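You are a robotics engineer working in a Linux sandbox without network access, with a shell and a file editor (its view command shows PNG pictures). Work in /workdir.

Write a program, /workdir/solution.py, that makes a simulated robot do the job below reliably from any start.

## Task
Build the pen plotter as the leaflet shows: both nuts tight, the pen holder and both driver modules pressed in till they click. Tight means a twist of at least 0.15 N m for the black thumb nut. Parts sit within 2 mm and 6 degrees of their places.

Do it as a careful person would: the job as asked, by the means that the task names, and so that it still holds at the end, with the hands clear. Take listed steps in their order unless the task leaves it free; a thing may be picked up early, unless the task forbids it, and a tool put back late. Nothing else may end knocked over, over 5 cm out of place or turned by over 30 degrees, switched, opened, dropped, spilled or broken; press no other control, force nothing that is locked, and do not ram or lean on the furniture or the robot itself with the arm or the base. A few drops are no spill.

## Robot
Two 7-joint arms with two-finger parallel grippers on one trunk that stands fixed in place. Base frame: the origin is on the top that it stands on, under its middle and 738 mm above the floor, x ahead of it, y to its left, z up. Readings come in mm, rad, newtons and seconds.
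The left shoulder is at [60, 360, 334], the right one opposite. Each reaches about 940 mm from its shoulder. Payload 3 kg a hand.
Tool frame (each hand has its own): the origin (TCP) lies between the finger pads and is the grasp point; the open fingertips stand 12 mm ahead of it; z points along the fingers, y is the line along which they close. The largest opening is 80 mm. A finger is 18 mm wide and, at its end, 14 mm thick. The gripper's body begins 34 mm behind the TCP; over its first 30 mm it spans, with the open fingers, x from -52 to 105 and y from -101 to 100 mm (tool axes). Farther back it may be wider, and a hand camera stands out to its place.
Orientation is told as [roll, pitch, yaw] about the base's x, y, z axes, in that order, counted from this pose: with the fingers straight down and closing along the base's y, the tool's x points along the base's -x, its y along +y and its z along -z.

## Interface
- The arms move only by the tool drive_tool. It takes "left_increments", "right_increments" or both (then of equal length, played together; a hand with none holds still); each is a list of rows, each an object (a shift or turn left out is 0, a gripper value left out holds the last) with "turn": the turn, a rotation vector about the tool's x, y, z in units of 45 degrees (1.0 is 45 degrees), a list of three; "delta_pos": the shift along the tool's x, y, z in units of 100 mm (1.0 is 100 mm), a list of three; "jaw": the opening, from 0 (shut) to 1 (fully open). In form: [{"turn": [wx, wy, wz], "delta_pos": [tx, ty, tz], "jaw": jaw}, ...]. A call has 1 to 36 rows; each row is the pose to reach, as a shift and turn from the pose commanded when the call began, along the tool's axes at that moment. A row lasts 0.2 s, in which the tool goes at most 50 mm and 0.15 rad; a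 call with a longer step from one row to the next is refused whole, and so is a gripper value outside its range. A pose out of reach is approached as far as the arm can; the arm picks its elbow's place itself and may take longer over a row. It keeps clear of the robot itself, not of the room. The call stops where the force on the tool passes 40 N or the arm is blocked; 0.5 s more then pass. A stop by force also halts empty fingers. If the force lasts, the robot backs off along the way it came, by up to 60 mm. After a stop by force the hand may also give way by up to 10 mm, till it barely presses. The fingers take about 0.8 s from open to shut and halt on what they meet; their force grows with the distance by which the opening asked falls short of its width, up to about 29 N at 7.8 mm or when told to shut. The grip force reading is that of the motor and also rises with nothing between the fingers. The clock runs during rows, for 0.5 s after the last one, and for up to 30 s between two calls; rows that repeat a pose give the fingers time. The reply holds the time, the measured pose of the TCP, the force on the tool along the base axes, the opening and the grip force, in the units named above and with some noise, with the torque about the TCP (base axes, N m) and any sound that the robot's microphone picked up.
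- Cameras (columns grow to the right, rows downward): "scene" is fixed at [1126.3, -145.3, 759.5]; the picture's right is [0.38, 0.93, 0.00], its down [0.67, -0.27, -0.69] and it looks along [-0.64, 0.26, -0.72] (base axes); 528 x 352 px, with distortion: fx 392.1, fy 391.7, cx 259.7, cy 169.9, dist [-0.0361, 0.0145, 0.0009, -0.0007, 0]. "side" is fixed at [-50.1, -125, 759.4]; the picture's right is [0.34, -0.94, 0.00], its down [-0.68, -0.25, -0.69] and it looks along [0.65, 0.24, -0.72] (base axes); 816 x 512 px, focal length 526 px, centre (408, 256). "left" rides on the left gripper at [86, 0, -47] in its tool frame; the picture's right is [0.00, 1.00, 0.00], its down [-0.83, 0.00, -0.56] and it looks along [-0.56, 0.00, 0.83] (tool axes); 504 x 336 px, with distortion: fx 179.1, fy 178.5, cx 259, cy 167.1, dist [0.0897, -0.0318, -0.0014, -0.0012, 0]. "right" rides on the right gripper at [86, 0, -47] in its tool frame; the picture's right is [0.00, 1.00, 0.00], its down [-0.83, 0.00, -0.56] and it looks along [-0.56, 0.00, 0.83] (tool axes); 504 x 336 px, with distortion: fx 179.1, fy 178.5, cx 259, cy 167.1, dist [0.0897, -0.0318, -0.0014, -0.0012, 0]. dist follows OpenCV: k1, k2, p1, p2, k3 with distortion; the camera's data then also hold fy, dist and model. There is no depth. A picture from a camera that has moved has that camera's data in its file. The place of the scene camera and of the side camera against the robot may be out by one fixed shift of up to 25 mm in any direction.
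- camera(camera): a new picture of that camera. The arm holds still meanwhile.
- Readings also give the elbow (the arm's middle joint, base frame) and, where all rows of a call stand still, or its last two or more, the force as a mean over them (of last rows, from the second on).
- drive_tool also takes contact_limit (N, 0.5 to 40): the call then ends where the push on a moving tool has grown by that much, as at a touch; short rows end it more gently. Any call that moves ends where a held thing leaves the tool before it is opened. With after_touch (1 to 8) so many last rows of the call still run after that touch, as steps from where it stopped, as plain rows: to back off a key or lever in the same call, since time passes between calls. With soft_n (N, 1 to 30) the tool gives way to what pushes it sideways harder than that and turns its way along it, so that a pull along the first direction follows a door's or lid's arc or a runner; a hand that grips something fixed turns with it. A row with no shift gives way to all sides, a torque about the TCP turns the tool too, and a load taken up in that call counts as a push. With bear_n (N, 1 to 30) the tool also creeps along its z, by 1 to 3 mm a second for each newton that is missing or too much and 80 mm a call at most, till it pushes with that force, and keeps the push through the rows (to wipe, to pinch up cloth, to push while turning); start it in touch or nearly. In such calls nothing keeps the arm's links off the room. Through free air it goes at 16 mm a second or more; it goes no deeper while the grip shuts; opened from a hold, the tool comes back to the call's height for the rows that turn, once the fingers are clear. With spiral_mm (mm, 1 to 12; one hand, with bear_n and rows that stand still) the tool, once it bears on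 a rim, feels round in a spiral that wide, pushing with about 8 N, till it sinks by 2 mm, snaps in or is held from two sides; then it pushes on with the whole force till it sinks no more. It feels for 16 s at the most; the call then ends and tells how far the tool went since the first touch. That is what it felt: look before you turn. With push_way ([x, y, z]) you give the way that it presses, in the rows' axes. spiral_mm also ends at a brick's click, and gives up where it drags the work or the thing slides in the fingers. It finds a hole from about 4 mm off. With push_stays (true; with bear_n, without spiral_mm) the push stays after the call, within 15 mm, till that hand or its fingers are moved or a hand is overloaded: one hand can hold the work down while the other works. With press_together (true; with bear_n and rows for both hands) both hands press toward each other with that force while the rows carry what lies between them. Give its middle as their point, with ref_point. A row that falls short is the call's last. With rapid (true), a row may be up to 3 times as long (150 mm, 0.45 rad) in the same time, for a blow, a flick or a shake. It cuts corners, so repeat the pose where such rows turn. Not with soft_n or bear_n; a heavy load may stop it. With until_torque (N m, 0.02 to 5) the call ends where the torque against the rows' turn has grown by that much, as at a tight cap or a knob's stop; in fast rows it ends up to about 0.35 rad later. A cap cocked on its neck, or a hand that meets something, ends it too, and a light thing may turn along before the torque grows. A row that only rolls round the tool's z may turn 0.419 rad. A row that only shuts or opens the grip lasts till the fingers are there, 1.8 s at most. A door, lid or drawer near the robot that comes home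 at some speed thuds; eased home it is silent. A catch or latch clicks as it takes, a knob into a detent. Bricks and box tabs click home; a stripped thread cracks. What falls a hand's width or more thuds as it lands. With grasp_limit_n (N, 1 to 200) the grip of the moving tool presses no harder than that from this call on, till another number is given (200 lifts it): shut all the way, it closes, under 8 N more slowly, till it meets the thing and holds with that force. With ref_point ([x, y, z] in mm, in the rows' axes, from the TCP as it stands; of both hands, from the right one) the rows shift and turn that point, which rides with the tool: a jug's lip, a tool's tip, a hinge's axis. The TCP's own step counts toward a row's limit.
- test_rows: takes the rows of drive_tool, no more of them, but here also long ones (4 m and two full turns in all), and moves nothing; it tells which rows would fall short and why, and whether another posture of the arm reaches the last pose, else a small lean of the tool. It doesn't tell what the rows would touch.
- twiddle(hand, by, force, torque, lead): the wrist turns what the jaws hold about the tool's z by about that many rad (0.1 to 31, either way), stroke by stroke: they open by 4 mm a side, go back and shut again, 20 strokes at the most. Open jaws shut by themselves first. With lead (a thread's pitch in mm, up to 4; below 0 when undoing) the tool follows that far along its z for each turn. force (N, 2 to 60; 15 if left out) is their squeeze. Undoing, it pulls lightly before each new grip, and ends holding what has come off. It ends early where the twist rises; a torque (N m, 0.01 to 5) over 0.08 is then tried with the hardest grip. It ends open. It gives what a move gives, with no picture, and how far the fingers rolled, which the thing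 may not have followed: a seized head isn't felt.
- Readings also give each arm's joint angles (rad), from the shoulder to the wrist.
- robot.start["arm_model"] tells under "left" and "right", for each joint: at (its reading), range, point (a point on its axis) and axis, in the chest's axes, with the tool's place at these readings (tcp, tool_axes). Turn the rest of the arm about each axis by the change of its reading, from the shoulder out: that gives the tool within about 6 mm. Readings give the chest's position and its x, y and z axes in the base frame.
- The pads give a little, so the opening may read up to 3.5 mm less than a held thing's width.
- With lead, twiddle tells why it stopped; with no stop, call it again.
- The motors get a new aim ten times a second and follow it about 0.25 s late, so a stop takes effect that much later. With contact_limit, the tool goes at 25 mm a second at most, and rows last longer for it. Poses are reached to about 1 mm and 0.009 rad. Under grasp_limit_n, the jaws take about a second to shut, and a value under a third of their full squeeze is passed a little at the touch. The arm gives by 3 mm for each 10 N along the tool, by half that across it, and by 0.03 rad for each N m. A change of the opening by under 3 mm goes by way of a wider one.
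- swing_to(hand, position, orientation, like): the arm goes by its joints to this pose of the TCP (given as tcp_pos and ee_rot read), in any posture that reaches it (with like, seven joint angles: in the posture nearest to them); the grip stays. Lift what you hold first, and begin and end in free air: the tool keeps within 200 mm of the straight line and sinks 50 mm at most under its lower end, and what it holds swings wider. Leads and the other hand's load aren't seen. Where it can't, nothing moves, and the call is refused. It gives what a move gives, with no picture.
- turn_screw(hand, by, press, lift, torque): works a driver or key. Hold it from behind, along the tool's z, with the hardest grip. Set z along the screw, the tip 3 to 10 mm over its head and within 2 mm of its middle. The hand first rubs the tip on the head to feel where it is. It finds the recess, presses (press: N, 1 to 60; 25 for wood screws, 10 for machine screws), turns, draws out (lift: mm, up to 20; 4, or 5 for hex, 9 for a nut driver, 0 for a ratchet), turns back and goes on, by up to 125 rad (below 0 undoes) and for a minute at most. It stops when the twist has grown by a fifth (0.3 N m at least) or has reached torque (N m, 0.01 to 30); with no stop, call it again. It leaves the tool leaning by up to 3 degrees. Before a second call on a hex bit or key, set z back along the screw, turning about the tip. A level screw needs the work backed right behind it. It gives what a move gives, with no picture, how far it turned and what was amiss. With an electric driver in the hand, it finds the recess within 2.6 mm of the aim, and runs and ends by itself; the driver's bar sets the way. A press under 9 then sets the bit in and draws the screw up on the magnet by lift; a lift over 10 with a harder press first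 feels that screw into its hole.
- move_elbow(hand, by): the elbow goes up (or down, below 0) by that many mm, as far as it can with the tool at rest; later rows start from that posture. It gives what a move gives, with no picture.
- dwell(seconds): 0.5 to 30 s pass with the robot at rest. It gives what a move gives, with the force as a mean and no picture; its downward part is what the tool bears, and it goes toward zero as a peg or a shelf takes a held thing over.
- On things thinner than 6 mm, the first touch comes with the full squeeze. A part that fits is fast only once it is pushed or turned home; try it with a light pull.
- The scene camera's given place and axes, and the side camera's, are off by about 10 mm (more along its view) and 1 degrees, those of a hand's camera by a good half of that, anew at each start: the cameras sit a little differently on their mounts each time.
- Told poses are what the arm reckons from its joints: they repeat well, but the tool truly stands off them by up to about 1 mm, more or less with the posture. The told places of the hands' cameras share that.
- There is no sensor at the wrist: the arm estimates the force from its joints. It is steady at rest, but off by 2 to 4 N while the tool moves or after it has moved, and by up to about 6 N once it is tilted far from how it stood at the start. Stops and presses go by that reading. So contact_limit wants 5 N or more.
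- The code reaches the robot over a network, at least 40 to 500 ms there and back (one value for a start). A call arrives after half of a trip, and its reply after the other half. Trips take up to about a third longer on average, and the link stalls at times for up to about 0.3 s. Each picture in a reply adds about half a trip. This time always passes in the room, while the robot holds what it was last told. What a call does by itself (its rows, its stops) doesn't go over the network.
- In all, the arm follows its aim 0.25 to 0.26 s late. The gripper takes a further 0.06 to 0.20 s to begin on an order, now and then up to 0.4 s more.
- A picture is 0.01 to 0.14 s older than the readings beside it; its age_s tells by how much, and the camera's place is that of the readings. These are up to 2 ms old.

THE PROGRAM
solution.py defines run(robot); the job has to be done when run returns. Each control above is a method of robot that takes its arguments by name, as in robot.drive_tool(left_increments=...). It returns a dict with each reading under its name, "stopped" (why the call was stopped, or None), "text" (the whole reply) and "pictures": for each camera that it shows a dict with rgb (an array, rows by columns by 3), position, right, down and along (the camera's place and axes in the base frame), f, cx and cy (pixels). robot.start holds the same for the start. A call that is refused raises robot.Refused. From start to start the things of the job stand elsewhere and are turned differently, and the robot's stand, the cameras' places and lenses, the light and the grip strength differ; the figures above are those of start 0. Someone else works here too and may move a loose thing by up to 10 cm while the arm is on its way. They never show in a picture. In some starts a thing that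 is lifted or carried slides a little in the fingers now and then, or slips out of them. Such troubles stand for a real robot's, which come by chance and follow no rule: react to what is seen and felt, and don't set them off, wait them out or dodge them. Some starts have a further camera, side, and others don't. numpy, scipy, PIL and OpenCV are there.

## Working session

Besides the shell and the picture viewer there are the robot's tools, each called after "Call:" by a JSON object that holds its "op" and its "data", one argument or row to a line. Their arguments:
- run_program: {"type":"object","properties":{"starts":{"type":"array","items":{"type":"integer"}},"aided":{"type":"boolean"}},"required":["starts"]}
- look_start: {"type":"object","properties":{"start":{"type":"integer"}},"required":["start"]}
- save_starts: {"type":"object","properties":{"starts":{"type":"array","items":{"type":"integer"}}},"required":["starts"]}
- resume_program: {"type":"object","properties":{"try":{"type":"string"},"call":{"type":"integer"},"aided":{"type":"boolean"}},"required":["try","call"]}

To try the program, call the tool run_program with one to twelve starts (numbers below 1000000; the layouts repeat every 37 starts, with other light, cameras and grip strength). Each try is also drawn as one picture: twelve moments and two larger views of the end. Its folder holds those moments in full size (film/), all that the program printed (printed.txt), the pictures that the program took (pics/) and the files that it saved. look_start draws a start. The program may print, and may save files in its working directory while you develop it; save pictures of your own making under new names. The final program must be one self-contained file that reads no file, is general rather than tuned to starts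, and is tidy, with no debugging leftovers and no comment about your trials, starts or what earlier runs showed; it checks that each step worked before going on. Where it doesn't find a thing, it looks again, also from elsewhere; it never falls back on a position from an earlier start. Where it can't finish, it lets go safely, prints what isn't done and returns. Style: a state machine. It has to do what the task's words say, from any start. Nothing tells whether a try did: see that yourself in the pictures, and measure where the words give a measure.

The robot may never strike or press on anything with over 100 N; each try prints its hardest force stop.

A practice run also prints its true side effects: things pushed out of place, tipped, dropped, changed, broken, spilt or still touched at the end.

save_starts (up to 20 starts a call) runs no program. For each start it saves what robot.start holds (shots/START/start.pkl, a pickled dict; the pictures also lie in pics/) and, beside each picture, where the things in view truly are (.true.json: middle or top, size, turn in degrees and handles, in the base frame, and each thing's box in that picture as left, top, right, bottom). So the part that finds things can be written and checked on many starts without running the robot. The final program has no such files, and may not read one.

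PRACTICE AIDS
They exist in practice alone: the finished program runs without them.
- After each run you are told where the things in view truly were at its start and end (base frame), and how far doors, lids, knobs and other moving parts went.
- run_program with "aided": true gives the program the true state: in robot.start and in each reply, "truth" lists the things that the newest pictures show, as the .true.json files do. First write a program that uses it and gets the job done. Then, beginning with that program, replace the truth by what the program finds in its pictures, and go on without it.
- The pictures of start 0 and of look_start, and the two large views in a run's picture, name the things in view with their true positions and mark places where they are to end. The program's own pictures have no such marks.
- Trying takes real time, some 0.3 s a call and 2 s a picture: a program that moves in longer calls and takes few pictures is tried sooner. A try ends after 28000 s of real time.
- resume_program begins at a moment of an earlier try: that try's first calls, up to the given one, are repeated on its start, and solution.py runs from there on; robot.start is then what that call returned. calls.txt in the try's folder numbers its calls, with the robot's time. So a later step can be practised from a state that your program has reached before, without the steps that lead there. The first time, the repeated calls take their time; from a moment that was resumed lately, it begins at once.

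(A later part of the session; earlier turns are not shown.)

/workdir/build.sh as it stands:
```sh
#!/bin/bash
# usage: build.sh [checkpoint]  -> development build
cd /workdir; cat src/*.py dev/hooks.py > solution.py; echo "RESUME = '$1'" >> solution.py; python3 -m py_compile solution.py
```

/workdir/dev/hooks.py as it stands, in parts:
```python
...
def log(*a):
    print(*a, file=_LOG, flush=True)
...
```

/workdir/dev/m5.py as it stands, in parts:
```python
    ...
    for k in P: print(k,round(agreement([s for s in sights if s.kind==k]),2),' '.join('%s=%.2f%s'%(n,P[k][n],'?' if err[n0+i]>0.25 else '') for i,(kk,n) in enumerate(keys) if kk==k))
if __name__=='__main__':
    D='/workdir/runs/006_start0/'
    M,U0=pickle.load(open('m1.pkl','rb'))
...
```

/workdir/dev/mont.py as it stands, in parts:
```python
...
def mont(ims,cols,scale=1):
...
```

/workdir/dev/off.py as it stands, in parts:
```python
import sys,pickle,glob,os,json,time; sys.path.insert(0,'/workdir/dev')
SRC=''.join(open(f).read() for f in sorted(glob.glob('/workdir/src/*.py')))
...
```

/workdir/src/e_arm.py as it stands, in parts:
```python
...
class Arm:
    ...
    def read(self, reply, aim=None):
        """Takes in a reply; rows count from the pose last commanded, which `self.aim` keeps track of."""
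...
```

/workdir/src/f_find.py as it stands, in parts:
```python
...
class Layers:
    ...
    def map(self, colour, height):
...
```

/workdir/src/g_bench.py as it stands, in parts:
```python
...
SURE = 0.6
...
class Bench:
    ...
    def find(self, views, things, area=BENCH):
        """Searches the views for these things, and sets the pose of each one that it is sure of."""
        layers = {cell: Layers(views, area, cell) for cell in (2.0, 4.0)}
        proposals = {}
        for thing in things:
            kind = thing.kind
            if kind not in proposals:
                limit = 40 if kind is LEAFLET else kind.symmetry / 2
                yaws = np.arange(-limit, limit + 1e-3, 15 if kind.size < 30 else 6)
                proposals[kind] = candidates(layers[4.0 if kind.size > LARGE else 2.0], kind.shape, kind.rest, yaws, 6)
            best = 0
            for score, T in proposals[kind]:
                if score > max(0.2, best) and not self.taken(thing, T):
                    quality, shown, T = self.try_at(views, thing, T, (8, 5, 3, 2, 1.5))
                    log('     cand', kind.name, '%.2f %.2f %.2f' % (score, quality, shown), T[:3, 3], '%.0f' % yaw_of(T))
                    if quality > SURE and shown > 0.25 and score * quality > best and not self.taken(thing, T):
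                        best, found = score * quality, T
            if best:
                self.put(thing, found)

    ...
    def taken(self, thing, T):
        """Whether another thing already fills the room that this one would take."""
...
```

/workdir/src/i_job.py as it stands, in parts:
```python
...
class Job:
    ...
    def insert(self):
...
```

```bash
cd /workdir; cut -c1-190 runs/011_start1/log.txt | head -120; cat v/pl_all.txt
```

```text
== survey None
  #1 t=3 right=10 [ 449.5 -480.3  330.1] [0.1 0.  0. ] F [0.8 0.8 0. ] gap 79.9
  #2 t=5 left=9 [599.9 150.5 379.6] [0.  0.1 0. ] F [ 1.1  1.2 -0.6] gap 79.9
     TRUE plotter parts rack [753.0, 192.0, 22.0] -2.0 0 [2.0, 42.0]
  #3 t=7 left=8 [736.  109.6 223.1] [0. 0. 0.] F [1.5 2.2 0.6] gap 79.9
  #4 camera left
  #5 t=12 left=18 [719.8  93.6 198.9] [  0.   10.  -89.9] F [ 1.7  1.8 -0.4] gap 79.9
  #6 camera left
  #7 t=15 left=8 [520.3 124.  198.7] [ -0.1  10.  -89.8] F [ 1.5  1.7 -0.3] gap 79.9
  #8 camera left
  #9 t=17 left=8 [329.6 113.5 198.9] [  0.   10.  -89.8] F [1.8 1.2 0.6] gap 79.9
  #10 camera left
  #11 t=21 left=15 [344.5  97.1 198.5] [  -0.1   10.  -170.1] F [0.4 3.5 0.4] gap 79.9
  #12 camera left
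  #13 t=27 left=24 [403.8  93.8 198.4] [  0.1  10.2 -11.9] F [1.4 2.9 0.3] gap 79.9
  #14 t=28 left=3 [406.7  93.2 199. ] [-0.1  9.9 -5.2] F [ 2.   1.6 -0.9] gap 79.9
  #15 camera left
  #16 t=33 left=17 [526.2 161.2 212.3] [-0.1 15.3 84.9] F [0.7 1.7 0.9] gap 79.9
  #17 camera left
     cand bed 0.85 0.99 1.00 [342.17  52.16   2.  ] 6
     cand gantry 0.44 0.93 1.00 [537.2  -44.65   2.  ] -10
     cand gantry 0.42 0.67 1.00 [537.13 -44.61   2.  ] 170
     cand controller 0.67 0.90 1.00 [715.09 -27.15   2.  ] 32
     cand sled 0.72 0.95 1.00 [344.13 190.17   2.  ] 12
     cand base 0.91 0.85 1.00 [522.82 167.99  18.  ] -10
     cand base 0.88 0.49 1.00 [522.84 167.95  18.  ] 170
     cand holder 0.74 0.99 1.00 [731.06 225.01   8.  ] -2
     cand module 0.72 0.99 1.00 [728.06 130.7   11.  ] -4
     cand module 0.71 0.95 1.00 [776.08 129.1   11.  ] -4
     cand module 0.71 0.95 1.00 [776.08 129.1   11.  ] -4
     cand rack 0.65 0.75 0.82 [753.81 191.96   2.  ] 178
     cand rack 0.61 0.94 0.87 [753.9  192.17   2.  ] -2
     cand pen 0.64 0.80 0.77 [782.88 220.69   8.  ] -0
     cand nut 0.81 0.95 1.00 [715.2   64.74   2.  ] -0
     cand nut 0.68 0.93 1.00 [778.5  -72.95   2.  ] 0
     cand spacer 0.74 0.86 1.00 [269.05 209.07   2.  ] -0
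     cand spacer 0.73 0.84 1.00 [237.85 156.02   2.  ] -0
     cand spacer 0.73 0.84 1.00 [237.85 156.02   2.  ] -0
     cand motor 0.68 0.97 1.00 [376.5  -11.51   2.  ] 17
     cand motor 0.44 0.96 1.00 [189.1  120.13   2.  ] 4
     cand leaflet 0.59 0.97 0.23 [466.86 345.75   4.  ] -9
     cand leaflet 0.52 0.89 0.24 [487.   341.49   4.  ] -8
     cand leaflet 0.49 0.21 0.24 [458.75 332.66   4.  ] -15
     cand leaflet 0.48 0.66 0.20 [419.79 353.15   4.  ] -9
     cand leaflet 0.45 0.99 0.24 [543.06 333.74   4.  ] -9
     cand leaflet 0.45 0.10 0.19 [399.85 339.14   4.  ] -20
stock 0.9164311952528963 [ 2.73  3.69 -2.89 -0.   -0.   -0.  ] ['leaflet']
== choose None
== search None
  #18 t=67 left=18 [735.7 110.  223.5] [0. 0. 0.] F [-0.1  0.8  0.8] gap 79.9
  #19 camera left
  #20 t=72 left=18 [719.7  93.  199.2] [  0.   10.3 -90.1] F [ 1.5  1.3 -1. ] gap 79.9
  #21 camera left
  #22 t=74 left=8 [520.4 123.6 198.5] [  0.   10.1 -90.1] F [ 1.6  1.2 -0.2] gap 79.9
  #23 camera left
  #24 t=77 left=8 [330.  113.5 198.6] [  0.   10.1 -90.1] F [-0.2  1.1 -0.7] gap 79.9
  #25 camera left
  #26 t=81 left=15 [344.3  96.  199. ] [   0.1   10.  -169.8] F [ 0.5  0.5 -0.8] gap 79.9
  #27 camera left
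  #28 t=87 left=24 [403.3  93.3 198.8] [ -0.1   9.7 -11.5] F [ 0.3  2.8 -0.8] gap 79.9
  #29 t=88 left=3 [406.1  93.6 198.4] [ 0.1 10.  -4.9] F [ 0.9  2.3 -0.2] gap 79.9
  #30 camera left
  #31 t=93 left=17 [526.7 160.5 212.3] [ 0.1 15.1 84.9] F [0.6 1.7 1.3] gap 79.9
  #32 camera left
     cand leaflet 0.57 0.96 0.24 [466.87 345.63   4.  ] -9
     cand leaflet 0.48 0.49 0.23 [459.55 339.31   4.  ] -12
     cand leaflet 0.46 0.68 0.20 [419.94 353.01   4.  ] -9
     cand leaflet 0.45 0.65 0.21 [391.79 357.39   4.  ] -9
     cand leaflet 0.43 0.31 0.24 [502.04 325.44   4.  ] -1
     cand leaflet 0.43 0.97 0.24 [539.42 334.28   4.  ] -9
TROUBLE not found: leaflet
== recover None
  #33 t=96 left=2 [526.7 160.6 212.3] [ 0.  15.1 84.9] F [0.4 2.3 0.9] gap 79.9
== choose None
== search None
  #34 t=100 left=18 [736.3 109.7 223.1] [ 0.1 -0.2  0. ] F [2.  1.2 0.9] gap 79.9
  #35 camera left
  #36 t=105 left=18 [719.4  92.7 198.6] [  0.1   9.9 -90.1] F [0.9 2.2 0. ] gap 79.9
  #37 camera left
  #38 t=107 left=8 [520.1 123.2 199. ] [  0.1   9.9 -90.1] F [-0.1  1.6  0.9] gap 79.9
  #39 camera left
  #40 t=110 left=8 [330.3 113.8 199.3] [  0.1   9.9 -90.1] F [0.5 0.9 0.5] gap 79.9
  #41 camera left
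  #42 t=114 left=15 [344.6  97.2 198.9] [  -0.1   10.  -170. ] F [0.2 1.2 0.6] gap 79.9
  #43 camera left
  #44 t=120 left=24 [404.3  93.4 199.2] [  0.   10.3 -11.6] F [1.9 1.9 0. ] gap 79.9
  #45 t=121 left=3 [405.8  93.3 198.9] [ 0.  10.3 -5.2] F [1.4 1.9 0.4] gap 79.9
  #46 camera left
  #47 t=126 left=17 [526.2 160.5 212.4] [ 0.1 15.  84.9] F [ 0.2  1.5 -0.7] gap 79.9
  #48 camera left
     cand leaflet 0.56 0.98 0.24 [466.97 345.48   4.  ] -9
     cand leaflet 0.51 0.72 0.25 [490.05 340.38   4.  ] -8
     cand leaflet 0.48 0.52 0.23 [458.77 338.54   4.  ] -12
     cand leaflet 0.45 0.65 0.21 [392.06 357.11   4.  ] -9
     cand leaflet 0.44 0.14 0.26 [499.57 320.45   4.  ] 1
     cand leaflet 0.44 0.98 0.24 [540.17 334.13   4.  ] -9
TROUBLE not found: leaflet
== recover None
  #49 t=129 left=2 [526.1 160.5 212.3] [ 0.1 15.  84.9] F [-0.1  1.2  0.1] gap 79.9
== choose None
== search None
  #50 t=133 left=18 [735.8 110.4 223.4] [-0.3  0.   0.1] F [ 0.9  1.3 -0.6] gap 79.9
  #51 camera left
  #52 t=138 left=18 [720.3  93.5 198.9] [  0.3  10.2 -89.7] F [0.6 1.3 0. ] gap 79.9
  #53 camera left
  #54 t=141 left=8 [520.2 123.6 198.5] [ -0.1  10.  -89.8] F [0.6 0.6 0.1] gap 79.9
  #55 camera left
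  #56 t=143 left=8 [330.  114.3 199. ] [  0.1   9.9 -90.3] F [0.1 1.2 0.1] gap 79.9
  #57 camera left
  #58 t=147 left=15 [344.1  97.2 198.7] [  -0.2   10.2 -170.3] F [0.1 1.6 0.5] gap 79.9
  #59 camera left
  #60 t=153 left=24 [403.9  93.9 199.2] [  0.1  10.1 -11.6] F [ 0.1  1.8 -0.8] gap 79.9
  #61 t=154 left=3 [406.1  93.8 198.6] [ 0.1 10.2 -5. ] F [ 1.8  0.7 -1.2] gap 79.9
  #62 camera left
  #63 t=159 left=17 [526.3 160.5 212.5] [-0.2 15.  84.9] F [1.4 1.1 0.1] gap 79.9
  #64 camera left
     cand leaflet 0.56 0.97 0.23 [467.04 345.51   4.  ] -9
     cand leaflet 0.48 0.30 0.23 [456.97 335.08   4.  ] -13
     cand leaflet 0.46 0.63 0.21 [392.02 357.15   4.  ] -9
     cand leaflet 0.45 0.25 0.25 [495.3  325.94   4.  ] -1
0 27s  stop-con 1:x-90/0 stop-nut 9:y-0/18
1 22s  stop-nut 9:y-0/18
2 21s  stop-nut 16:y-0/34
3 24s  stop-nut 20:y-0/42
4 25s  stop-nut 9:y-0/18 stop-nut 6:y-0/10
5 22s  sle 28:y180/-18 stop-nut 6:y-0/-10
6 22s  stop-nut 6:y-0/-10 stop-nut 16:y-0/34
7 23s  stop-nut 5:y-0/10 stop-nut 5:y-0/10 hol 17:y180/26
8 25s  stop-nut 6:y-0/10 [pen holder NO]
9 18s  stop-nut 10:y-0/18
10 25s  stop-nut 5:y-0/10 stop-nut 10:y-0/18
11 25s  stop-nut 5:y-0/10 stop-nut 5:y-0/10
```

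```bash
cd /workdir; python3 - <<'E'
import re
p='src/g_bench.py'; s=open(p).read()
s=s.replace("""                    if quality > SURE and shown > 0.25 and score * quality > best and not self.taken(thing, T):
""","""                    enough = shown > min(0.25, 40 / kind.size)
                    if quality > SURE and enough and score * quality > best and not self.taken(thing, T):
""")
open(p,'w').write(s)
E
./build.sh
```

```text
(no output)
```

Call:
{"op": "run_program", "data": {
  "starts": [1],
  "aided": true
}}

```text
start 1: the program ran to its end; ended at 433 s after 203 calls; force stops 0; side effects: none; picture: runs/012_start1/film.png
truly, at the start (base frame, mm): plotter base middle [522.0, 168.0, 51.0], turned -10.0 degrees; bed sled middle [344.0, 190.0, 16.0], turned 12.0 degrees; paper bed middle [342.0, 53.0, 7.0], turned 6.0 degrees; plotter gantry middle [537.0, -44.0, 12.0], turned -10.0 degrees; sled motor middle [384.0, -35.0, 11.0], turned 17.0 degrees; spacer tube middle [238.0, 156.0, 34.0], turned -7.0 degrees; sled motor middle [191.0, 95.0, 11.0], turned 4.0 degrees; spacer tube middle [269.0, 209.0, 34.0], turned -35.0 degrees; controller board middle [714.0, -26.0, 10.0], turned 33.0 degrees; plotter pen middle [782.0, 221.0, 56.0], turned -2.0 degrees; black thumb nut middle [714.0, 65.0, 10.0], turned 19.0 degrees; black thumb nut middle [778.0, -72.0, 10.0], turned -1.0 degrees; driver module middle [727.0, 131.0, 22.0], turned -2.0 degrees; driver module middle [775.0, 129.0, 22.0], turned -2.0 degrees; pen holder middle [730.0, 225.0, 20.0], turned -2.0 degrees; pen plotter leaflet middle [480.0, 438.0, 135.0], turned -9.0 degrees
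truly, at the end (base frame, mm): plotter base middle [522.0, 168.0, 51.0], turned -10.0 degrees; bed sled middle [522.0, 168.0, 32.0], turned -10.0 degrees; paper bed middle [514.0, 152.0, 45.0], turned -10.0 degrees; plotter gantry middle [537.0, -44.0, 12.0], turned -10.0 degrees; sled motor middle [541.0, 189.0, 35.0], turned -10.0 degrees; spacer tube middle [238.0, 156.0, 34.0], turned -7.0 degrees; sled motor middle [191.0, 95.0, 11.0], turned 4.0 degrees; spacer tube middle [269.0, 209.0, 34.0], turned -35.0 degrees; controller board middle [578.0, 105.0, 26.0], turned -10.0 degrees; plotter pen middle [782.0, 221.0, 56.0], turned -2.0 degrees; black thumb nut middle [714.0, 65.0, 10.0], turned 19.0 degrees; black thumb nut middle [778.0, -72.0, 10.0], turned -1.0 degrees; driver module middle [727.0, 131.0, 22.0], turned -2.0 degrees; driver module middle [775.0, 129.0, 22.0], turned -2.0 degrees; pen holder middle [730.0, 225.0, 20.0], turned -2.0 degrees; pen plotter leaflet middle [480.0, 438.0, 135.0], turned -9.0 degrees
search: not found: motor
release: the left hand did not arrive: out of reach
not done: right module, left module, left spacer, right spacer, gantry, left nut, right nut, gantry motor, pen holder, pen
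```

```bash
cd /workdir; cut -c1-200 runs/012_start1/log.txt | sed -n '45,$p' | grep -v "camera left" | head -230
```

```text
  #20 t=72 left=18 [719.9  93.6 198.7] [  0.   10.1 -89.9] F [ 0.3  2.2 -1.1] gap 79.9
  #22 t=74 left=8 [520.3 123.7 198.6] [  0.   10.1 -89.8] F [1.8 1.3 0.3] gap 79.9
  #24 t=77 left=8 [329.8 114.  198.5] [  0.   10.1 -89.8] F [-0.3  1.3 -0.8] gap 79.9
  #26 t=81 left=15 [344.3  96.6 199.2] [  -0.1   10.1 -170. ] F [ 0.2  0.6 -0.5] gap 79.9
  #28 t=87 left=24 [403.5  93.1 198.8] [ -0.4  10.  -11.8] F [ 0.4  1.8 -0.5] gap 79.9
  #29 t=88 left=3 [406.5  93.4 198.4] [-0.1  9.9 -5. ] F [ 1.7  1.9 -0.4] gap 79.9
  #31 t=93 left=17 [526.7 160.2 212.3] [-0.3 15.  84.7] F [0.3 2.1 0.9] gap 79.9
TROUBLE not found: motor
== recover None
  #33 t=100 left=2 [526.7 160.2 212.4] [-0.3 15.  84.7] F [0.7 2.6 0.3] gap 79.9
== choose None
== search None
  #34 t=104 left=18 [735.5 110.  222.3] [ 0.   0.2 -0.1] F [0.8 1.5 0.6] gap 79.9
  #36 t=109 left=18 [719.9  92.7 198.4] [  0.   10.1 -90.2] F [0.6 0.7 0.3] gap 79.9
  #38 t=112 left=8 [520.  123.4 198.9] [  0.   10.  -90.1] F [ 0.8  0.3 -1.2] gap 79.9
  #40 t=114 left=8 [330.5 113.6 199. ] [  0.   10.1 -90.1] F [ 0.4  1.4 -0.1] gap 79.9
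  #42 t=118 left=15 [344.3  96.5 199. ] [  -0.1   10.  -169.9] F [-0.1  1.7  0.1] gap 79.9
  #44 t=124 left=24 [403.9  93.2 198.8] [  0.   10.3 -11.9] F [ 1.5  0.9 -1.1] gap 79.9
  #45 t=125 left=3 [406.1  93.4 198.7] [-0.2 10.  -5.1] F [ 0.7  1.4 -0.7] gap 79.9
  #47 t=130 left=17 [526.1 161.2 212.1] [-0.1 15.1 85.1] F [0.4 0.4 0.7] gap 79.9
     cand motor 0.42 0.95 1.00 [189.17 119.71   2.  ] 3
== choose None
plan 6 left sled sled y [ -6. -18.  24.] heading -0 pitch 0 turns 0 0 [522.73 167.87  18.  ]
== approach sled
  #49 t=140 left=16 [341.9 170.7 124.3] [ 0.  0. 12.] F [0.8 0.9 0.4] gap 79.9
  check sled 0.98 1.00 [344.24 190.4    2.  ] 11.9
  #51 t=143 left=5 [342.3 171.6  48.5] [ 0.  0. 12.] F [1.6 2.9 0.6] gap 79.9
  check sled 0.93 0.91 [343.98 190.1    2.  ] 12.1
  #53 t=144 left=2 [342.1 171.6  48.6] [ 0.  0. 12.] F [1.5 3.  0.5] gap 50.2
== grasp sled
  #54 t=146 left=6 contact_limit=6.0 [341.4 170.7  26.1] [ 0.  0. 12.] F [0.7 1.3 0.7] gap 50.2
  #55 t=148 left=1 [341.4 170.7  26.1] [ 0.  0. 12.] F [0.7 1.2 0.7] gap 39.6
  load 0.88 [ 0.37  0.1  -0.73 -0.07 -0.14  0.1 ] change [ 0.  0.  0. -0. -0. -0.]
  #57 t=149 left=4 [341.6 171.   38.4] [ 0.  0. 12.] F [ 1.2  2.7 -1.4] gap 39.6
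     TRUE bed sled [344.0, 190.0, 28.0] 12.0 0 [14.0, 42.0]
== carry sled
  #58 t=154 left=17 [513.  151.1  63.9] [ -0.3  -0.1 -10.2] F [-0.1  2.4 -1.4] gap 39.6
     TRUE bed sled [523.0, 167.0, 54.0] -10.0 0 [40.0, 68.0]
== align sled
     TRUE bed sled [523.0, 168.0, 54.0] -10.0 0 [40.0, 68.0]
  load 0.79 [ 0.36  0.16 -0.69 -0.05 -0.26  0.14] change [-0.01  0.06  0.04  0.03 -0.12  0.04]
  plotter 0.85 [-0.47  0.15 -0.02] slack [ 0.   -0.   -0.35]
  #60 t=156 left=3 [512.3 151.4  51.9] [ -0.3  -0.1 -10.2] F [ 0.6  1.9 -0.7] gap 39.6
     TRUE bed sled [522.0, 168.0, 42.0] -10.0 0 [28.0, 56.0]
  load 0.82 [ 0.4   0.1  -0.71 -0.07 -0.24  0.14] change [ 0.03  0.    0.02  0.01 -0.11  0.04]
  plotter 0.88 [-0.19 -0.06  0.03] slack [ 0.    0.   -0.37]
  #62 t=157 left=2 [512.2 151.7  50.6] [  0.2   0.  -10.1] F [0.7 0.1 0.2] gap 39.6
     TRUE bed sled [522.0, 168.0, 40.0] -10.0 0 [26.0, 54.0]
== insert sled
  #63 t=160 left=9 contact_limit=8 [512.2 151.4  41.9] [  0.1   0.  -10.1] F [1.5 1.7 0.2] gap 39.6 stopped in row 9 (left hand): the force on the tool changed by as much as was asked; the commanded p
     TRUE bed sled [522.0, 168.0, 32.0] -10.0 0 [18.0, 46.0]
  left -0.2 [-0.25  0.01]
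== release sled
  #64 t=161 left=1 [512.2 151.4  41.9] [  0.1   0.  -10.1] F [0.8 1.6 0.3] gap 49.5
  #65 t=162 left=5 [512.6 151.8  72. ] [  0.1   0.  -10.1] F [ 1.   0.6 -0.6] gap 49.5
  plotter 0.86 [-0.1  -0.01 -0.18] slack [ 0.    0.   -0.32]
  seated 0.89 0.98 [-0.3   0.11  0.19 -0.   -0.    0.04]
== choose sled
plan 10 left motor sled motor y [ 1.97  0.   26.17] heading -0 pitch 10 turns 0 0 [544.12 212.87  26.  ]
== approach sled motor
  #67 t=167 left=11 [378.8 -11.2 125.2] [ 0.  10.  17.1] F [1.  1.  0.4] gap 79.5
  check motor 0.95 1.00 [376.25 -11.67   2.  ] 17.5
  #69 t=170 left=6 [378.8 -11.1  43.2] [ 0.1 10.1 17.6] F [1.  1.3 0.2] gap 79.5
  check motor 0.86 1.00 [376.6  -11.12   2.  ] 17.2
  #71 t=171 left=2 [378.8 -11.   43.2] [ 0.1 10.1 17.1] F [1.4 1.4 0.2] gap 28.1
== grasp sled motor
  #72 t=173 left=4 contact_limit=6.0 [378.8 -10.6  28.2] [ 0.1 10.1 17.1] F [1.9 1.3 0.4] gap 28.1
  #73 t=174 left=1 [378.8 -10.6  28.2] [ 0.1 10.1 17.1] F [1.2 1.4 0.6] gap 16.8
  load 0.97 [ 0.83  0.19 -1.26 -0.04  2.09 -0.02] change [ 0.  0. -0. -0. -0. -0.]
  #75 t=176 left=4 [378.8 -10.7  40.7] [ 0.1 10.1 17.1] F [ 0.2  1.4 -0.1] gap 16.8
     TRUE sled motor [384.0, -35.0, 23.0] 17.0 0 [14.0, 32.0]
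== carry sled motor
  #76 t=180 left=21 [545.7 213.   73.7] [  0.2  10.  -10. ] F [1.1 1.5 0.2] gap 16.8
     TRUE sled motor [539.0, 189.0, 56.0] -10.0 0 [47.0, 65.0]
== align sled motor
  load 0.79 [ 0.9   0.09 -0.04 -0.08 -3.43  0.18] change [-0.04 -0.1   1.13 -0.04 -5.52  0.2 ]
  SLID
  plotter 0.93 [ 0.15 -0.32  0.23] slack [-0.    0.   -0.67]
  #78 t=182 left=4 [546.  212.6  63.2] [ 0.2 15.7 -9.8] F [ 0.2  1.6 -0.3] gap 16.8
     TRUE sled motor [538.0, 189.0, 46.0] -10.0 6 [36.0, 56.0]
  load 0.60 [ 0.82  0.15 -1.05  0.    2.05 -0.17] change [-0.08 -0.04  0.12  0.04 -0.04 -0.14]
  plotter 0.92 [0.1  0.14 0.03] slack [-0.   -0.   -0.76]
  #80 t=184 left=2 [546.3 212.4  61.2] [ 0.2 15.7 -9.8] F [1.  0.6 1.1] gap 16.8
     TRUE sled motor [538.0, 189.0, 44.0] -10.0 6 [34.0, 54.0]
== insert sled motor
  #81 t=186 left=9 contact_limit=8 [546.7 212.4  57.2] [ 0.2 15.7 -9.8] F [1.4 0.3 0.9] gap 16.8 stopped in row 6 (left hand): the force on the tool changed by as much as was asked; the commanded pose
     TRUE sled motor [539.0, 188.0, 40.0] -10.0 6 [30.0, 50.0]
  left 3.9 [-0.1   0.04]
  #82 t=188 left=7 bear_n=10 push_way=[-0.27, -0.0, 0.96] [548.2 211.9  52.5] [ 0.  15.2 -9.9] F [ 0.9  0.9 10.1] gap 16.8
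     TRUE sled motor [540.0, 188.0, 36.0] -9.0 6 [25.0, 46.0]
  pushed -0.8 [ 1.4  -0.46]
== release sled motor
  #83 t=190 left=1 [548.2 211.9  52.7] [ 0.  15.2 -9.9] F [0.1 0.5 0. ] gap 28.1
     TRUE sled motor [540.0, 188.0, 35.0] -10.0 0 [26.0, 44.0]
  #84 t=191 left=4 [547.1 212.9  78.2] [ 0.  15.2 -9.9] F [-0.9  0.7  0.2] gap 28.1
TROUBLE the left hand did not arrive: out of reach
== recover sled motor
  #85 t=192 left=1 [547.1 212.8  78.1] [-0.1 15.2 -9.9] F [-0.7  1.   0.7] gap 28.1
  #86 t=193 left=2 [547.1 212.9  78.1] [ 0.  15.2 -9.9] F [-0.9  1.5  0.5] gap 28.1
== choose sled motor
plan 19 left motor sled motor x [ 0.    2.2  21.85] heading 90 pitch 18 turns 0 0 [544.31 212.7   26.  ]
== approach sled motor
  #87 t=199 left=18 [544.7 214.6 126.1] [ 0.6 18.  80.1] F [1.  1.3 0.7] gap 79.9
  check motor 0.95 0.98 [544.35 212.42  26.  ] -9.2
  #89 t=201 left=5 [544.6 214.1  65.6] [ 0.2 17.7 80.9] F [2.6 2.1 0.2] gap 79.9
  check motor 0.57 0.99 [544.29 213.1   26.  ] -8.9
  #91 t=203 left=2 [544.5 215.2  65.9] [-0.1 18.  80.8] F [ 0.9 -0.2  1.2] gap 28.1
== grasp sled motor
  #92 t=204 left=5 contact_limit=6.0 [544.8 215.1  48.3] [ 0.  18.1 81.3] F [1.3 0.9 0.1] gap 28.1
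  #93 t=206 left=1 [544.8 215.3  48.4] [-0.1 18.1 81.3] F [0.6 1.8 0.3] gap 17.2
     TRUE sled motor [541.0, 188.0, 35.0] -9.0 1 [26.0, 44.0]
  load 0.46 [ 0.8  -0.03  0.1   0.08 -6.26 -0.28] change [-0.  0.  0. -0. -0. -0.]
  #95 t=207 left=4 [544.6 215.   60.3] [-0.1 18.1 81.3] F [ 0.7 -0.3  0.9] gap 17.2
     TRUE sled motor [540.0, 188.0, 47.0] -9.0 1 [38.0, 56.0]
== carry sled motor
  #96 t=210 left=9 [544.1 215.3  70.2] [-0.1 18.1 80. ] F [2.4 0.1 0.4] gap 17.2
     TRUE sled motor [540.0, 188.0, 57.0] -10.0 1 [48.0, 66.0]
== align sled motor
     TRUE sled motor [539.0, 188.0, 57.0] -10.0 1 [48.0, 66.0]
  load 0.58 [ 0.63  0.07  0.22 -0.03 -6.01 -0.14] change [-0.17  0.1   0.12 -0.11  0.25  0.14]
  plotter 0.92 [ 0.   -0.04 -0.02] slack [-0.    0.   -0.16]
  #98 t=212 left=3 [544.7 214.4  58.5] [-0.1 18.1 80.1] F [1.8 0.1 0.4] gap 17.2
     TRUE sled motor [540.0, 187.0, 45.0] -10.0 1 [36.0, 54.0]
  load 0.41 [ 0.14  0.05  0.91 -0.03  0.1   0.21] change [-0.66  0.07  0.89 -0.11  6.36  0.5 ]
  SLID
  plotter 0.91 [ 0.02 -0.14 -0.03] slack [-0.    0.   -0.26]
  #100 t=214 left=5 [544.5 214.4  57.9] [-0.2 11.9 80.4] F [1.9 0.9 0.9] gap 17.2
     TRUE sled motor [540.0, 189.0, 42.0] -9.0 6 [29.0, 54.0]
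== insert sled motor
  #101 t=216 left=9 contact_limit=8 [544.9 213.7  49.5] [ 0.1 11.7 80.4] F [-0.5  1.4  5. ] gap 17.2
     TRUE sled motor [541.0, 188.0, 33.0] -9.0 6 [20.0, 46.0]
  left 0.1 [ 0.25 -0.47]
== release sled motor
  #102 t=218 left=1 [544.8 213.8  49.6] [ 0.2 11.7 80.4] F [1.  0.8 0.2] gap 28.1
     TRUE sled motor [541.0, 189.0, 35.0] -10.0 0 [26.0, 44.0]
  #103 t=219 left=4 [544.1 214.   77.1] [ 0.2 11.7 80.5] F [0.  2.  0.7] gap 28.1
  plotter 0.84 [-0.26  0.05 -0.06] slack [ 0.   -0.    0.08]
  seated 0.50 0.99 [ 0.24 -0.28  2.31  0.    0.    0.21]
== choose sled motor
plan 0 left bed paper bed y [ 0.   0.  13.5] heading -0 pitch 0 turns 0 0 [513.11 151.3   40.  ]
== approach paper bed
  #105 t=224 left=17 [342.6  51.2 123.7] [ 0.1 -0.2  5.5] F [0.7 1.7 0.9] gap 79.9
  check bed 1.00 1.00 [342.21  52.54   2.  ] 5.6
  check spacer 0.56 0.70 [238.15 156.29   2.  ] -0.0
  #107 t=227 left=6 [342.8  51.7  31.5] [ 0.2 -0.1  6. ] F [2.3 0.8 0.2] gap 79.9
  check bed 0.94 1.00 [341.98  52.57   2.  ] 5.5
  #109 t=228 left=2 [342.6  52.5  30.9] [0.  0.1 5.5] F [1.1 1.2 2.2] gap 68.0
== grasp paper bed
  #110 t=230 left=4 contact_limit=6.0 [342.8  52.4  15.1] [0.  0.2 5.6] F [1.7 1.7 0.7] gap 68.0
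  #111 t=231 left=1 [342.8  52.3  15.2] [0.  0.1 5.6] F [1.9 1.7 0.5] gap 57.8
     TRUE paper bed [342.0, 52.0, 7.0] 6.0 0 [2.0, 11.0]
  load 0.96 [ 0.41  0.18 -0.92  0.12  0.04 -0.01] change [ 0.  0.  0.  0.  0. -0.]
  #113 t=233 left=4 [342.7  52.6  27.4] [0.  0.1 5.6] F [-0.2  1.5  0.3] gap 57.8
     TRUE paper bed [342.0, 52.0, 19.0] 6.0 0 [14.0, 23.0]
== carry paper bed
  #114 t=237 left=17 [513.6 151.   75.3] [ 0.1  0.  -9.7] F [ 1.7 -0.2 -0.4] gap 57.8
     TRUE paper bed [513.0, 151.0, 67.0] -10.0 0 [62.0, 72.0]
== align paper bed
  load 0.84 [ 0.57  0.18 -0.98  0.12  0.16 -0.04] change [ 0.16  0.   -0.06 -0.    0.11 -0.03]
  plotter 0.78 [ 0.28  0.39 -0.04] slack [-0.   -0.   -0.12]
  #116 t=239 left=4 [514.5 151.5  63.7] [ 0.1  0.  -9.7] F [1.  2.  0.4] gap 57.8
     TRUE paper bed [514.0, 151.0, 55.0] -10.0 0 [51.0, 60.0]
  load 0.86 [ 0.59  0.19 -0.99  0.12  0.17 -0.02] change [ 0.18  0.01 -0.07 -0.    0.13 -0.  ]
  plotter 0.80 [-0.08 -0.06  0.03] slack [ 0.    0.   -0.34]
  #118 t=241 left=2 [514.5 151.2  61.4] [ 0.1  0.  -9.7] F [0.2 1.5 0.1] gap 57.8
     TRUE paper bed [514.0, 151.0, 53.0] -10.0 0 [48.0, 58.0]
== insert paper bed
  #119 t=243 left=9 contact_limit=8 [514.4 152.   52.9] [  0.2   0.  -10.2] F [-0.2  1.6  4.4] gap 57.8
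     TRUE paper bed [514.0, 152.0, 45.0] -10.0 0 [40.0, 49.0]
  left -0.3 [0.15 0.54]
== release paper bed
  #120 t=245 left=1 [514.4 152.1  52.9] [  0.1   0.  -10.2] F [1.4 1.8 0.5] gap 67.7
  #121 t=246 left=5 [513.9 151.5  81.4] [  0.1   0.  -10.2] F [0.4 2.2 0. ] gap 67.7
  plotter 0.82 [ 0.15  0.14 -0.09] slack [-0.   -0.   -0.58]
  seated 1.00 1.00 [-0.41  0.46  0.54  0.   -0.   -0.36]
== choose paper bed
plan 8 left controller controller y [-7.76  0.   14.97] heading -0 pitch -10 turns 0 0 [578.03 104.87  18.  ]
== approach controller
  #123 t=252 left=12 [708.9 -31.3 125.8] [-0.2 -9.8 32.5] F [-0.2  1.   0.6] gap 79.9
  check controller 0.85 1.00 [714.36 -26.13   2.  ] 32.3
  #125 t=254 left=6 [707.6 -30.2  38.5] [-0.2 -9.8 32.4] F [-0.2  2.  -0.3] gap 79.9
  check controller 0.94 1.00 [714.01 -26.05   2.  ] 32.4
  #127 t=256 left=2 [707.7 -30.3  38.6] [-0.2 -9.7 32.4] F [ 0.9  1.8 -1. ] gap 51.8
== grasp controller
  #128 t=257 left=6 contact_limit=6.0 [707.6 -30.1  17.4] [ -0.1 -10.2  32.4] F [ 0.2  1.4 -0.2] gap 51.8
  #129 t=259 left=1 [707.6 -30.1  17.2] [ -0.1 -10.2  32.4] F [0.3 1.2 0.9] gap 41.2
     TRUE controller board [714.0, -26.0, 10.0] 32.0 0 [2.0, 18.0]
  load 0.91 [ 0.24  0.24 -0.35  0.03  0.11  0.25] change [ 0.  0.  0. -0.  0. -0.]
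  #131 t=261 left=4 [707.3 -30.2  29.1] [ -0.1 -10.2  32.4] F [0.6 1.8 1.3] gap 41.2
     TRUE controller board [714.0, -26.0, 22.0] 32.0 0 [14.0, 30.0]
== carry controller
  #132 t=265 left=18 [570.5 105.7  55.1] [  0.1 -10.  -10. ] F [ 0.5  0.9 -0.7] gap 41.2
     TRUE controller board [578.0, 104.0, 48.0] -10.0 0 [40.0, 56.0]
== align controller
  load 0.87 [ 0.15  0.19 -0.2  -0.1  -0.03  0.18] change [-0.1  -0.04  0.15 -0.13 -0.14 -0.06]
  plotter 0.90 [ 0.06  0.51 -0.09] slack [-0.   -0.   -0.64]
  #134 t=267 left=3 [570.  107.1  43.1] [ -0.3 -10.3 -10.4] F [ 0.   1.5 -0.8] gap 41.2
     TRUE controller board [578.0, 105.0, 36.0] -10.0 0 [28.0, 44.0]
  load 0.87 [ 0.34  0.2  -0.32 -0.06  0.03  0.18] change [ 0.09 -0.04  0.03 -0.09 -0.08 -0.07]
  plotter 0.83 [0.24 0.17 0.02] slack [-0.   -0.   -0.67]
  #136 t=269 left=2 [570.  106.7  41.6] [ -0.3 -10.3 -10.3] F [-1.   1.4 -0.3] gap 41.2
     TRUE controller board [578.0, 105.0, 34.0] -10.0 0 [26.0, 42.0]
== insert controller
  #137 t=271 left=9 contact_limit=8 [570.6 107.   33.4] [ -0.2 -10.3 -10.3] F [-0.9  0.7  5.8] gap 41.2
     TRUE controller board [578.0, 105.0, 26.0] -10.0 0 [18.0, 34.0]
  left 0.2 [-0.19  0.15]
== release controller
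  #138 t=273 left=1 [570.5 107.1  33.3] [ -0.2 -10.3 -10.3] F [0.4 0.1 0. ] gap 52.1
  #139 t=274 left=4 [571.1 107.   61.8] [ -0.2 -10.3 -10.3] F [-0.1  1.2 -0.1] gap 52.1
  plotter 0.90 [-0.08  0.19 -0.08] slack [ 0.   -0.   -0.38]
  seated 0.94 0.92 [-0.1   0.27 -0.03  0.   -0.   -0.15]
== choose controller
plan 4 left module right module x [ 0.   0.  24.2] heading 90 pitch 0 turns 0 0 [592.85 109.27  27.  ]
== approach right module
  #141 t=280 left=20 [776.  128.9 121.9] [ 0.2 -0.3 86.6] F [1.  1.5 0.1] gap 79.9
  check module 0.25 1.00 [726.75 130.36  11.  ] -3.3
  check module 0.93 1.00 [774.86 129.71  11.  ] -2.8
== search right module
  #143 t=285 left=17 [746.3 131.2 202.5] [ 0.  -0.2  0.3] F [ 1.2  1.7 -0.4] gap 79.9
  #145 t=289 left=16 [700.1  85.2 203. ] [ -0.2  -0.1 -89.8] F [ 0.7  0.5 -1.1] gap 79.9
     cand module 0.77 0.99 1.00 [726.94 130.79  11.  ] -4
== choose right module
plan 4 left module right module x [ 0.   0.  24.2] heading 90 pitch 0 turns 0 0 [592.85 109.27  27.  ]
== approach right module
  #147 t=296 left=24 [766.5 124.6 136.3] [ 0.   0.3 67.1] F [ 0.1 -0.5 -0.6] gap 79.9
  #148 t=297 left=5 [774.8 129.4 123.9] [ 0.   0.2 87.2] F [ 1.  -0.2  0.4] gap 79.9
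  check module 0.25 1.00 [727.24 130.77  11.  ] -4.5
  check module 0.97 1.00 [774.94 129.51  11.  ] -3.1
== search right module
  #150 t=302 left=17 [745.5 130.8 203.2] [ 0.2 -0.2  0. ] F [1.3 1.6 0.9] gap 79.9
```

```bash
cd /workdir; cat dev/mont.py; ls runs/012_start1/pics | sed -n '1,200p' | tr '\n' ' ' | cut -c1-1500; ls runs/012_start1/*.jpg | xargs -n1 basename | tr '\n' ' '; cat v/pl_all.txt | tail -n +13
```

```text
import pickle,cv2,numpy as np,sys
def mont(ims,cols,scale=1):
    h=max(i.shape[0] for i in ims); w=max(i.shape[1] for i in ims)
    rows=(len(ims)+cols-1)//cols
    M=np.zeros((rows*h,cols*w,3),np.uint8)
    for k,i in enumerate(ims):
        M[k//cols*h:k//cols*h+i.shape[0],k%cols*w:k%cols*w+i.shape[1]]=i
    if scale!=1: M=cv2.resize(M,None,fx=scale,fy=scale,interpolation=cv2.INTER_CUBIC if scale>1 else cv2.INTER_AREA)
    return M
000_left.json 000_left.png 000_right.json 000_right.png 000_scene.json 000_scene.png 000_side.json 000_side.png 005_left.json 005_left.png 008_left.json 008_left.png 010_left.json 010_left.png 013_left.json 013_left.png 015_left.json 015_left.png 019_left.json 019_left.png 022_left.json 022_left.png 025_left.json 025_left.png 027_left.json 027_left.png 030_left.json 030_left.png 032_left.json 032_left.png 035_left.json 035_left.png 039_left.json 039_left.png 042_left.json 042_left.png 046_left.json 046_left.png 049_left.json 049_left.png 051_left.json 051_left.png 053_left.json 053_left.png 056_left.json 056_left.png 060_left.json 060_left.png 062_left.json 062_left.png 065_left.json 065_left.png 067_left.json 067_left.png 072_left.json 072_left.png 075_left.json 075_left.png 078_left.json 078_left.png 083_left.json 083_left.png 086_left.json 086_left.png 088_left.json 088_left.png 092_left.json 092_left.png 096_left.json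 096_left.png 098_left.json 098_left.png 108_left.json 108_left.png 110_left.json 110_left.png 115_left.json 115_left.png 118_left.json 118_left.png 120_left.json 120_left.png 126_left.json 126_left.png 128_left.json 128_left.png 131_left.json 131_left.png 135_left.json 135_left.png 138_left.json 138_left.png 141_left.json 141_left.png 146_left.json 146_left.png 149_left.json 149_left.png 151_left.json 151_left.png 155_left.json 155_left.png 159_left.json 159_left.png 161_left.json 161_left.png 166_left.json 166_left.png 169_left.json 169_left.png 171_left.js
fit056.jpg fit059.jpg fit061.jpg fit066.jpg fit074.jpg fit077.jpg fit079.jpg fit094.jpg fit097.jpg fit099.jpg fit104.jpg fit112.jpg fit115.jpg fit117.jpg fit122.jpg fit130.jpg fit133.jpg fit135.jpg fit140.jpg 12 23s  stop-nut 12:y-0/26
13 22s  stop-nut 6:y-0/10
14 20s  stop-nut 10:y-0/18
15 21s  stop-nut 13:y-0/26 stop-nut 6:y-0/10
16 22s  stop-nut 17:y-0/34
17 22s  mot 21:y180/0 stop-nut 9:y-0/18 stop-nut 21:y-0/42 [pen holder NO]
18 22s  stop-nut 9:y-0/18 [right nut NO]
19 27s  stop-nut 6:y-0/-10 stop-nut 16:y-0/34
20 19s 
21 27s  [gantry NO] stop-nut 6:y-0/10 stop-nut 6:y-0/10
22 23s  stop-nut 6:y-0/10 stop-nut 6:y-0/10 [pen holder NO]
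23 26s  stop-nut 6:y-0/10 stop-nut 10:y-0/18
24 19s  stop-nut 6:y-0/10 hol 23:x90/26
25 21s  stop-nut 10:y-0/18
26 26s  [gantry NO] stop-nut 6:y-0/10 stop-nut 7:y-0/10
27 22s  spa 23:y-0/42 stop-R-nut 40:y-0/34 [pen holder NO]
28 23s  stop-nut 6:y-0/10
29 18s  stop-nut 9:y-0/18
30 22s  stop-nut 13:y-0/26 stop-nut 9:y-0/18
31 22s  stop-nut 5:y-0/10 stop-nut 13:y-0/26
32 21s  stop-nut 5:y-0/10
33 28s  stop-nut 6:y-0/10 stop-nut 5:y-0/10
34 20s  stop-nut 5:y-0/10 [right nut NO]
35 23s  mot 16:y180/18 stop-nut 6:y-0/10
36 23s  stop-nut 6:y-0/-10 stop-nut 21:y-0/42 [pen holder NO]
```

```bash
cd /workdir; cat > dev/see.py <<'E'
# see.py RUN out.png [crop x0,y0,x1,y1 in rotated 1x pixels] calls...   (f123 = overlay, 123 = raw)
import sys,glob,re,cv2,numpy as np; sys.path.insert(0,'/workdir/dev')
from mont import mont
def pics(run):
    calls=[int(m.group(1)) for m in re.finditer(r'#(\d+) camera',open(run+'/log.txt').read())]
    files=[f for f in sorted(glob.glob(run+'/pics/*.png')) if not f.split('/')[-1].startswith('000_')]
    return dict(zip(calls[::-1],files[::-1]))
if __name__=='__main__':
    run=glob.glob('/workdir/runs/'+sys.argv[1]+'*')[0]; a=sys.argv[2:]; box=(0,0,504,336); sc=2
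    if ',' in a[0]: box=list(map(int,a[0].split(','))); a=a[1:]; sc=3 if box[2]-box[0]<260 else 2
    P=pics(run); ims=[]
    for n in a:
        if n[0]=='f': im=cv2.resize(cv2.imread(run+'/fit%03d.jpg'%int(n[1:])),None,fx=sc/3,fy=sc/3,interpolation=cv2.INTER_AREA)
        else:
            im=cv2.imread(P[int(n)]); im=(255*(im/255)**0.7).astype(np.uint8)
            if 'left' in P[int(n)] or 'right' in P[int(n)]: im=im[::-1,::-1]
            im=cv2.resize(im,None,fx=sc,fy=sc,interpolation=cv2.INTER_CUBIC)
        im=np.ascontiguousarray(im[box[1]*sc:box[3]*sc,box[0]*sc:box[2]*sc]); cv2.putText(im,n,(4,16),0,0.6,(0,255,255),2); ims.append(im)
    cv2.imwrite('/workdir/v/see.png',mont(ims,min(len(ims),max(1,1600//ims[0].shape[1]))))
E
python3 dev/see.py 012 170,100,330,260 f74 f77 f79 f94 f97 f99
```

```text
(no output)
```

View /workdir/v/see.png

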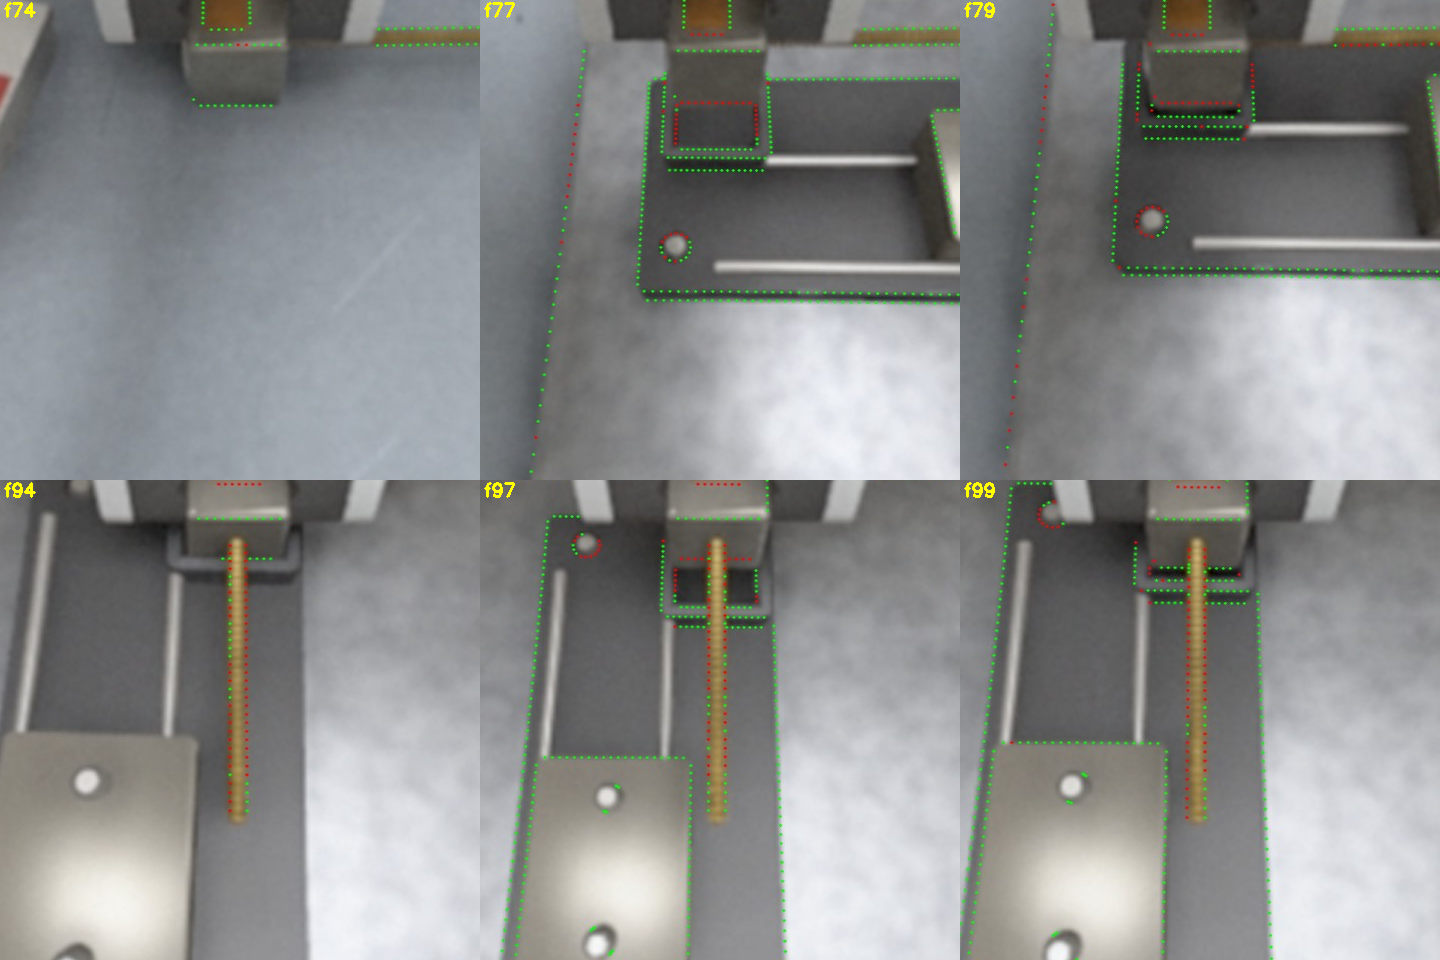

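```bash
cd /workdir; python3 dev/see.py 012 142
```

```text
(no output)
```

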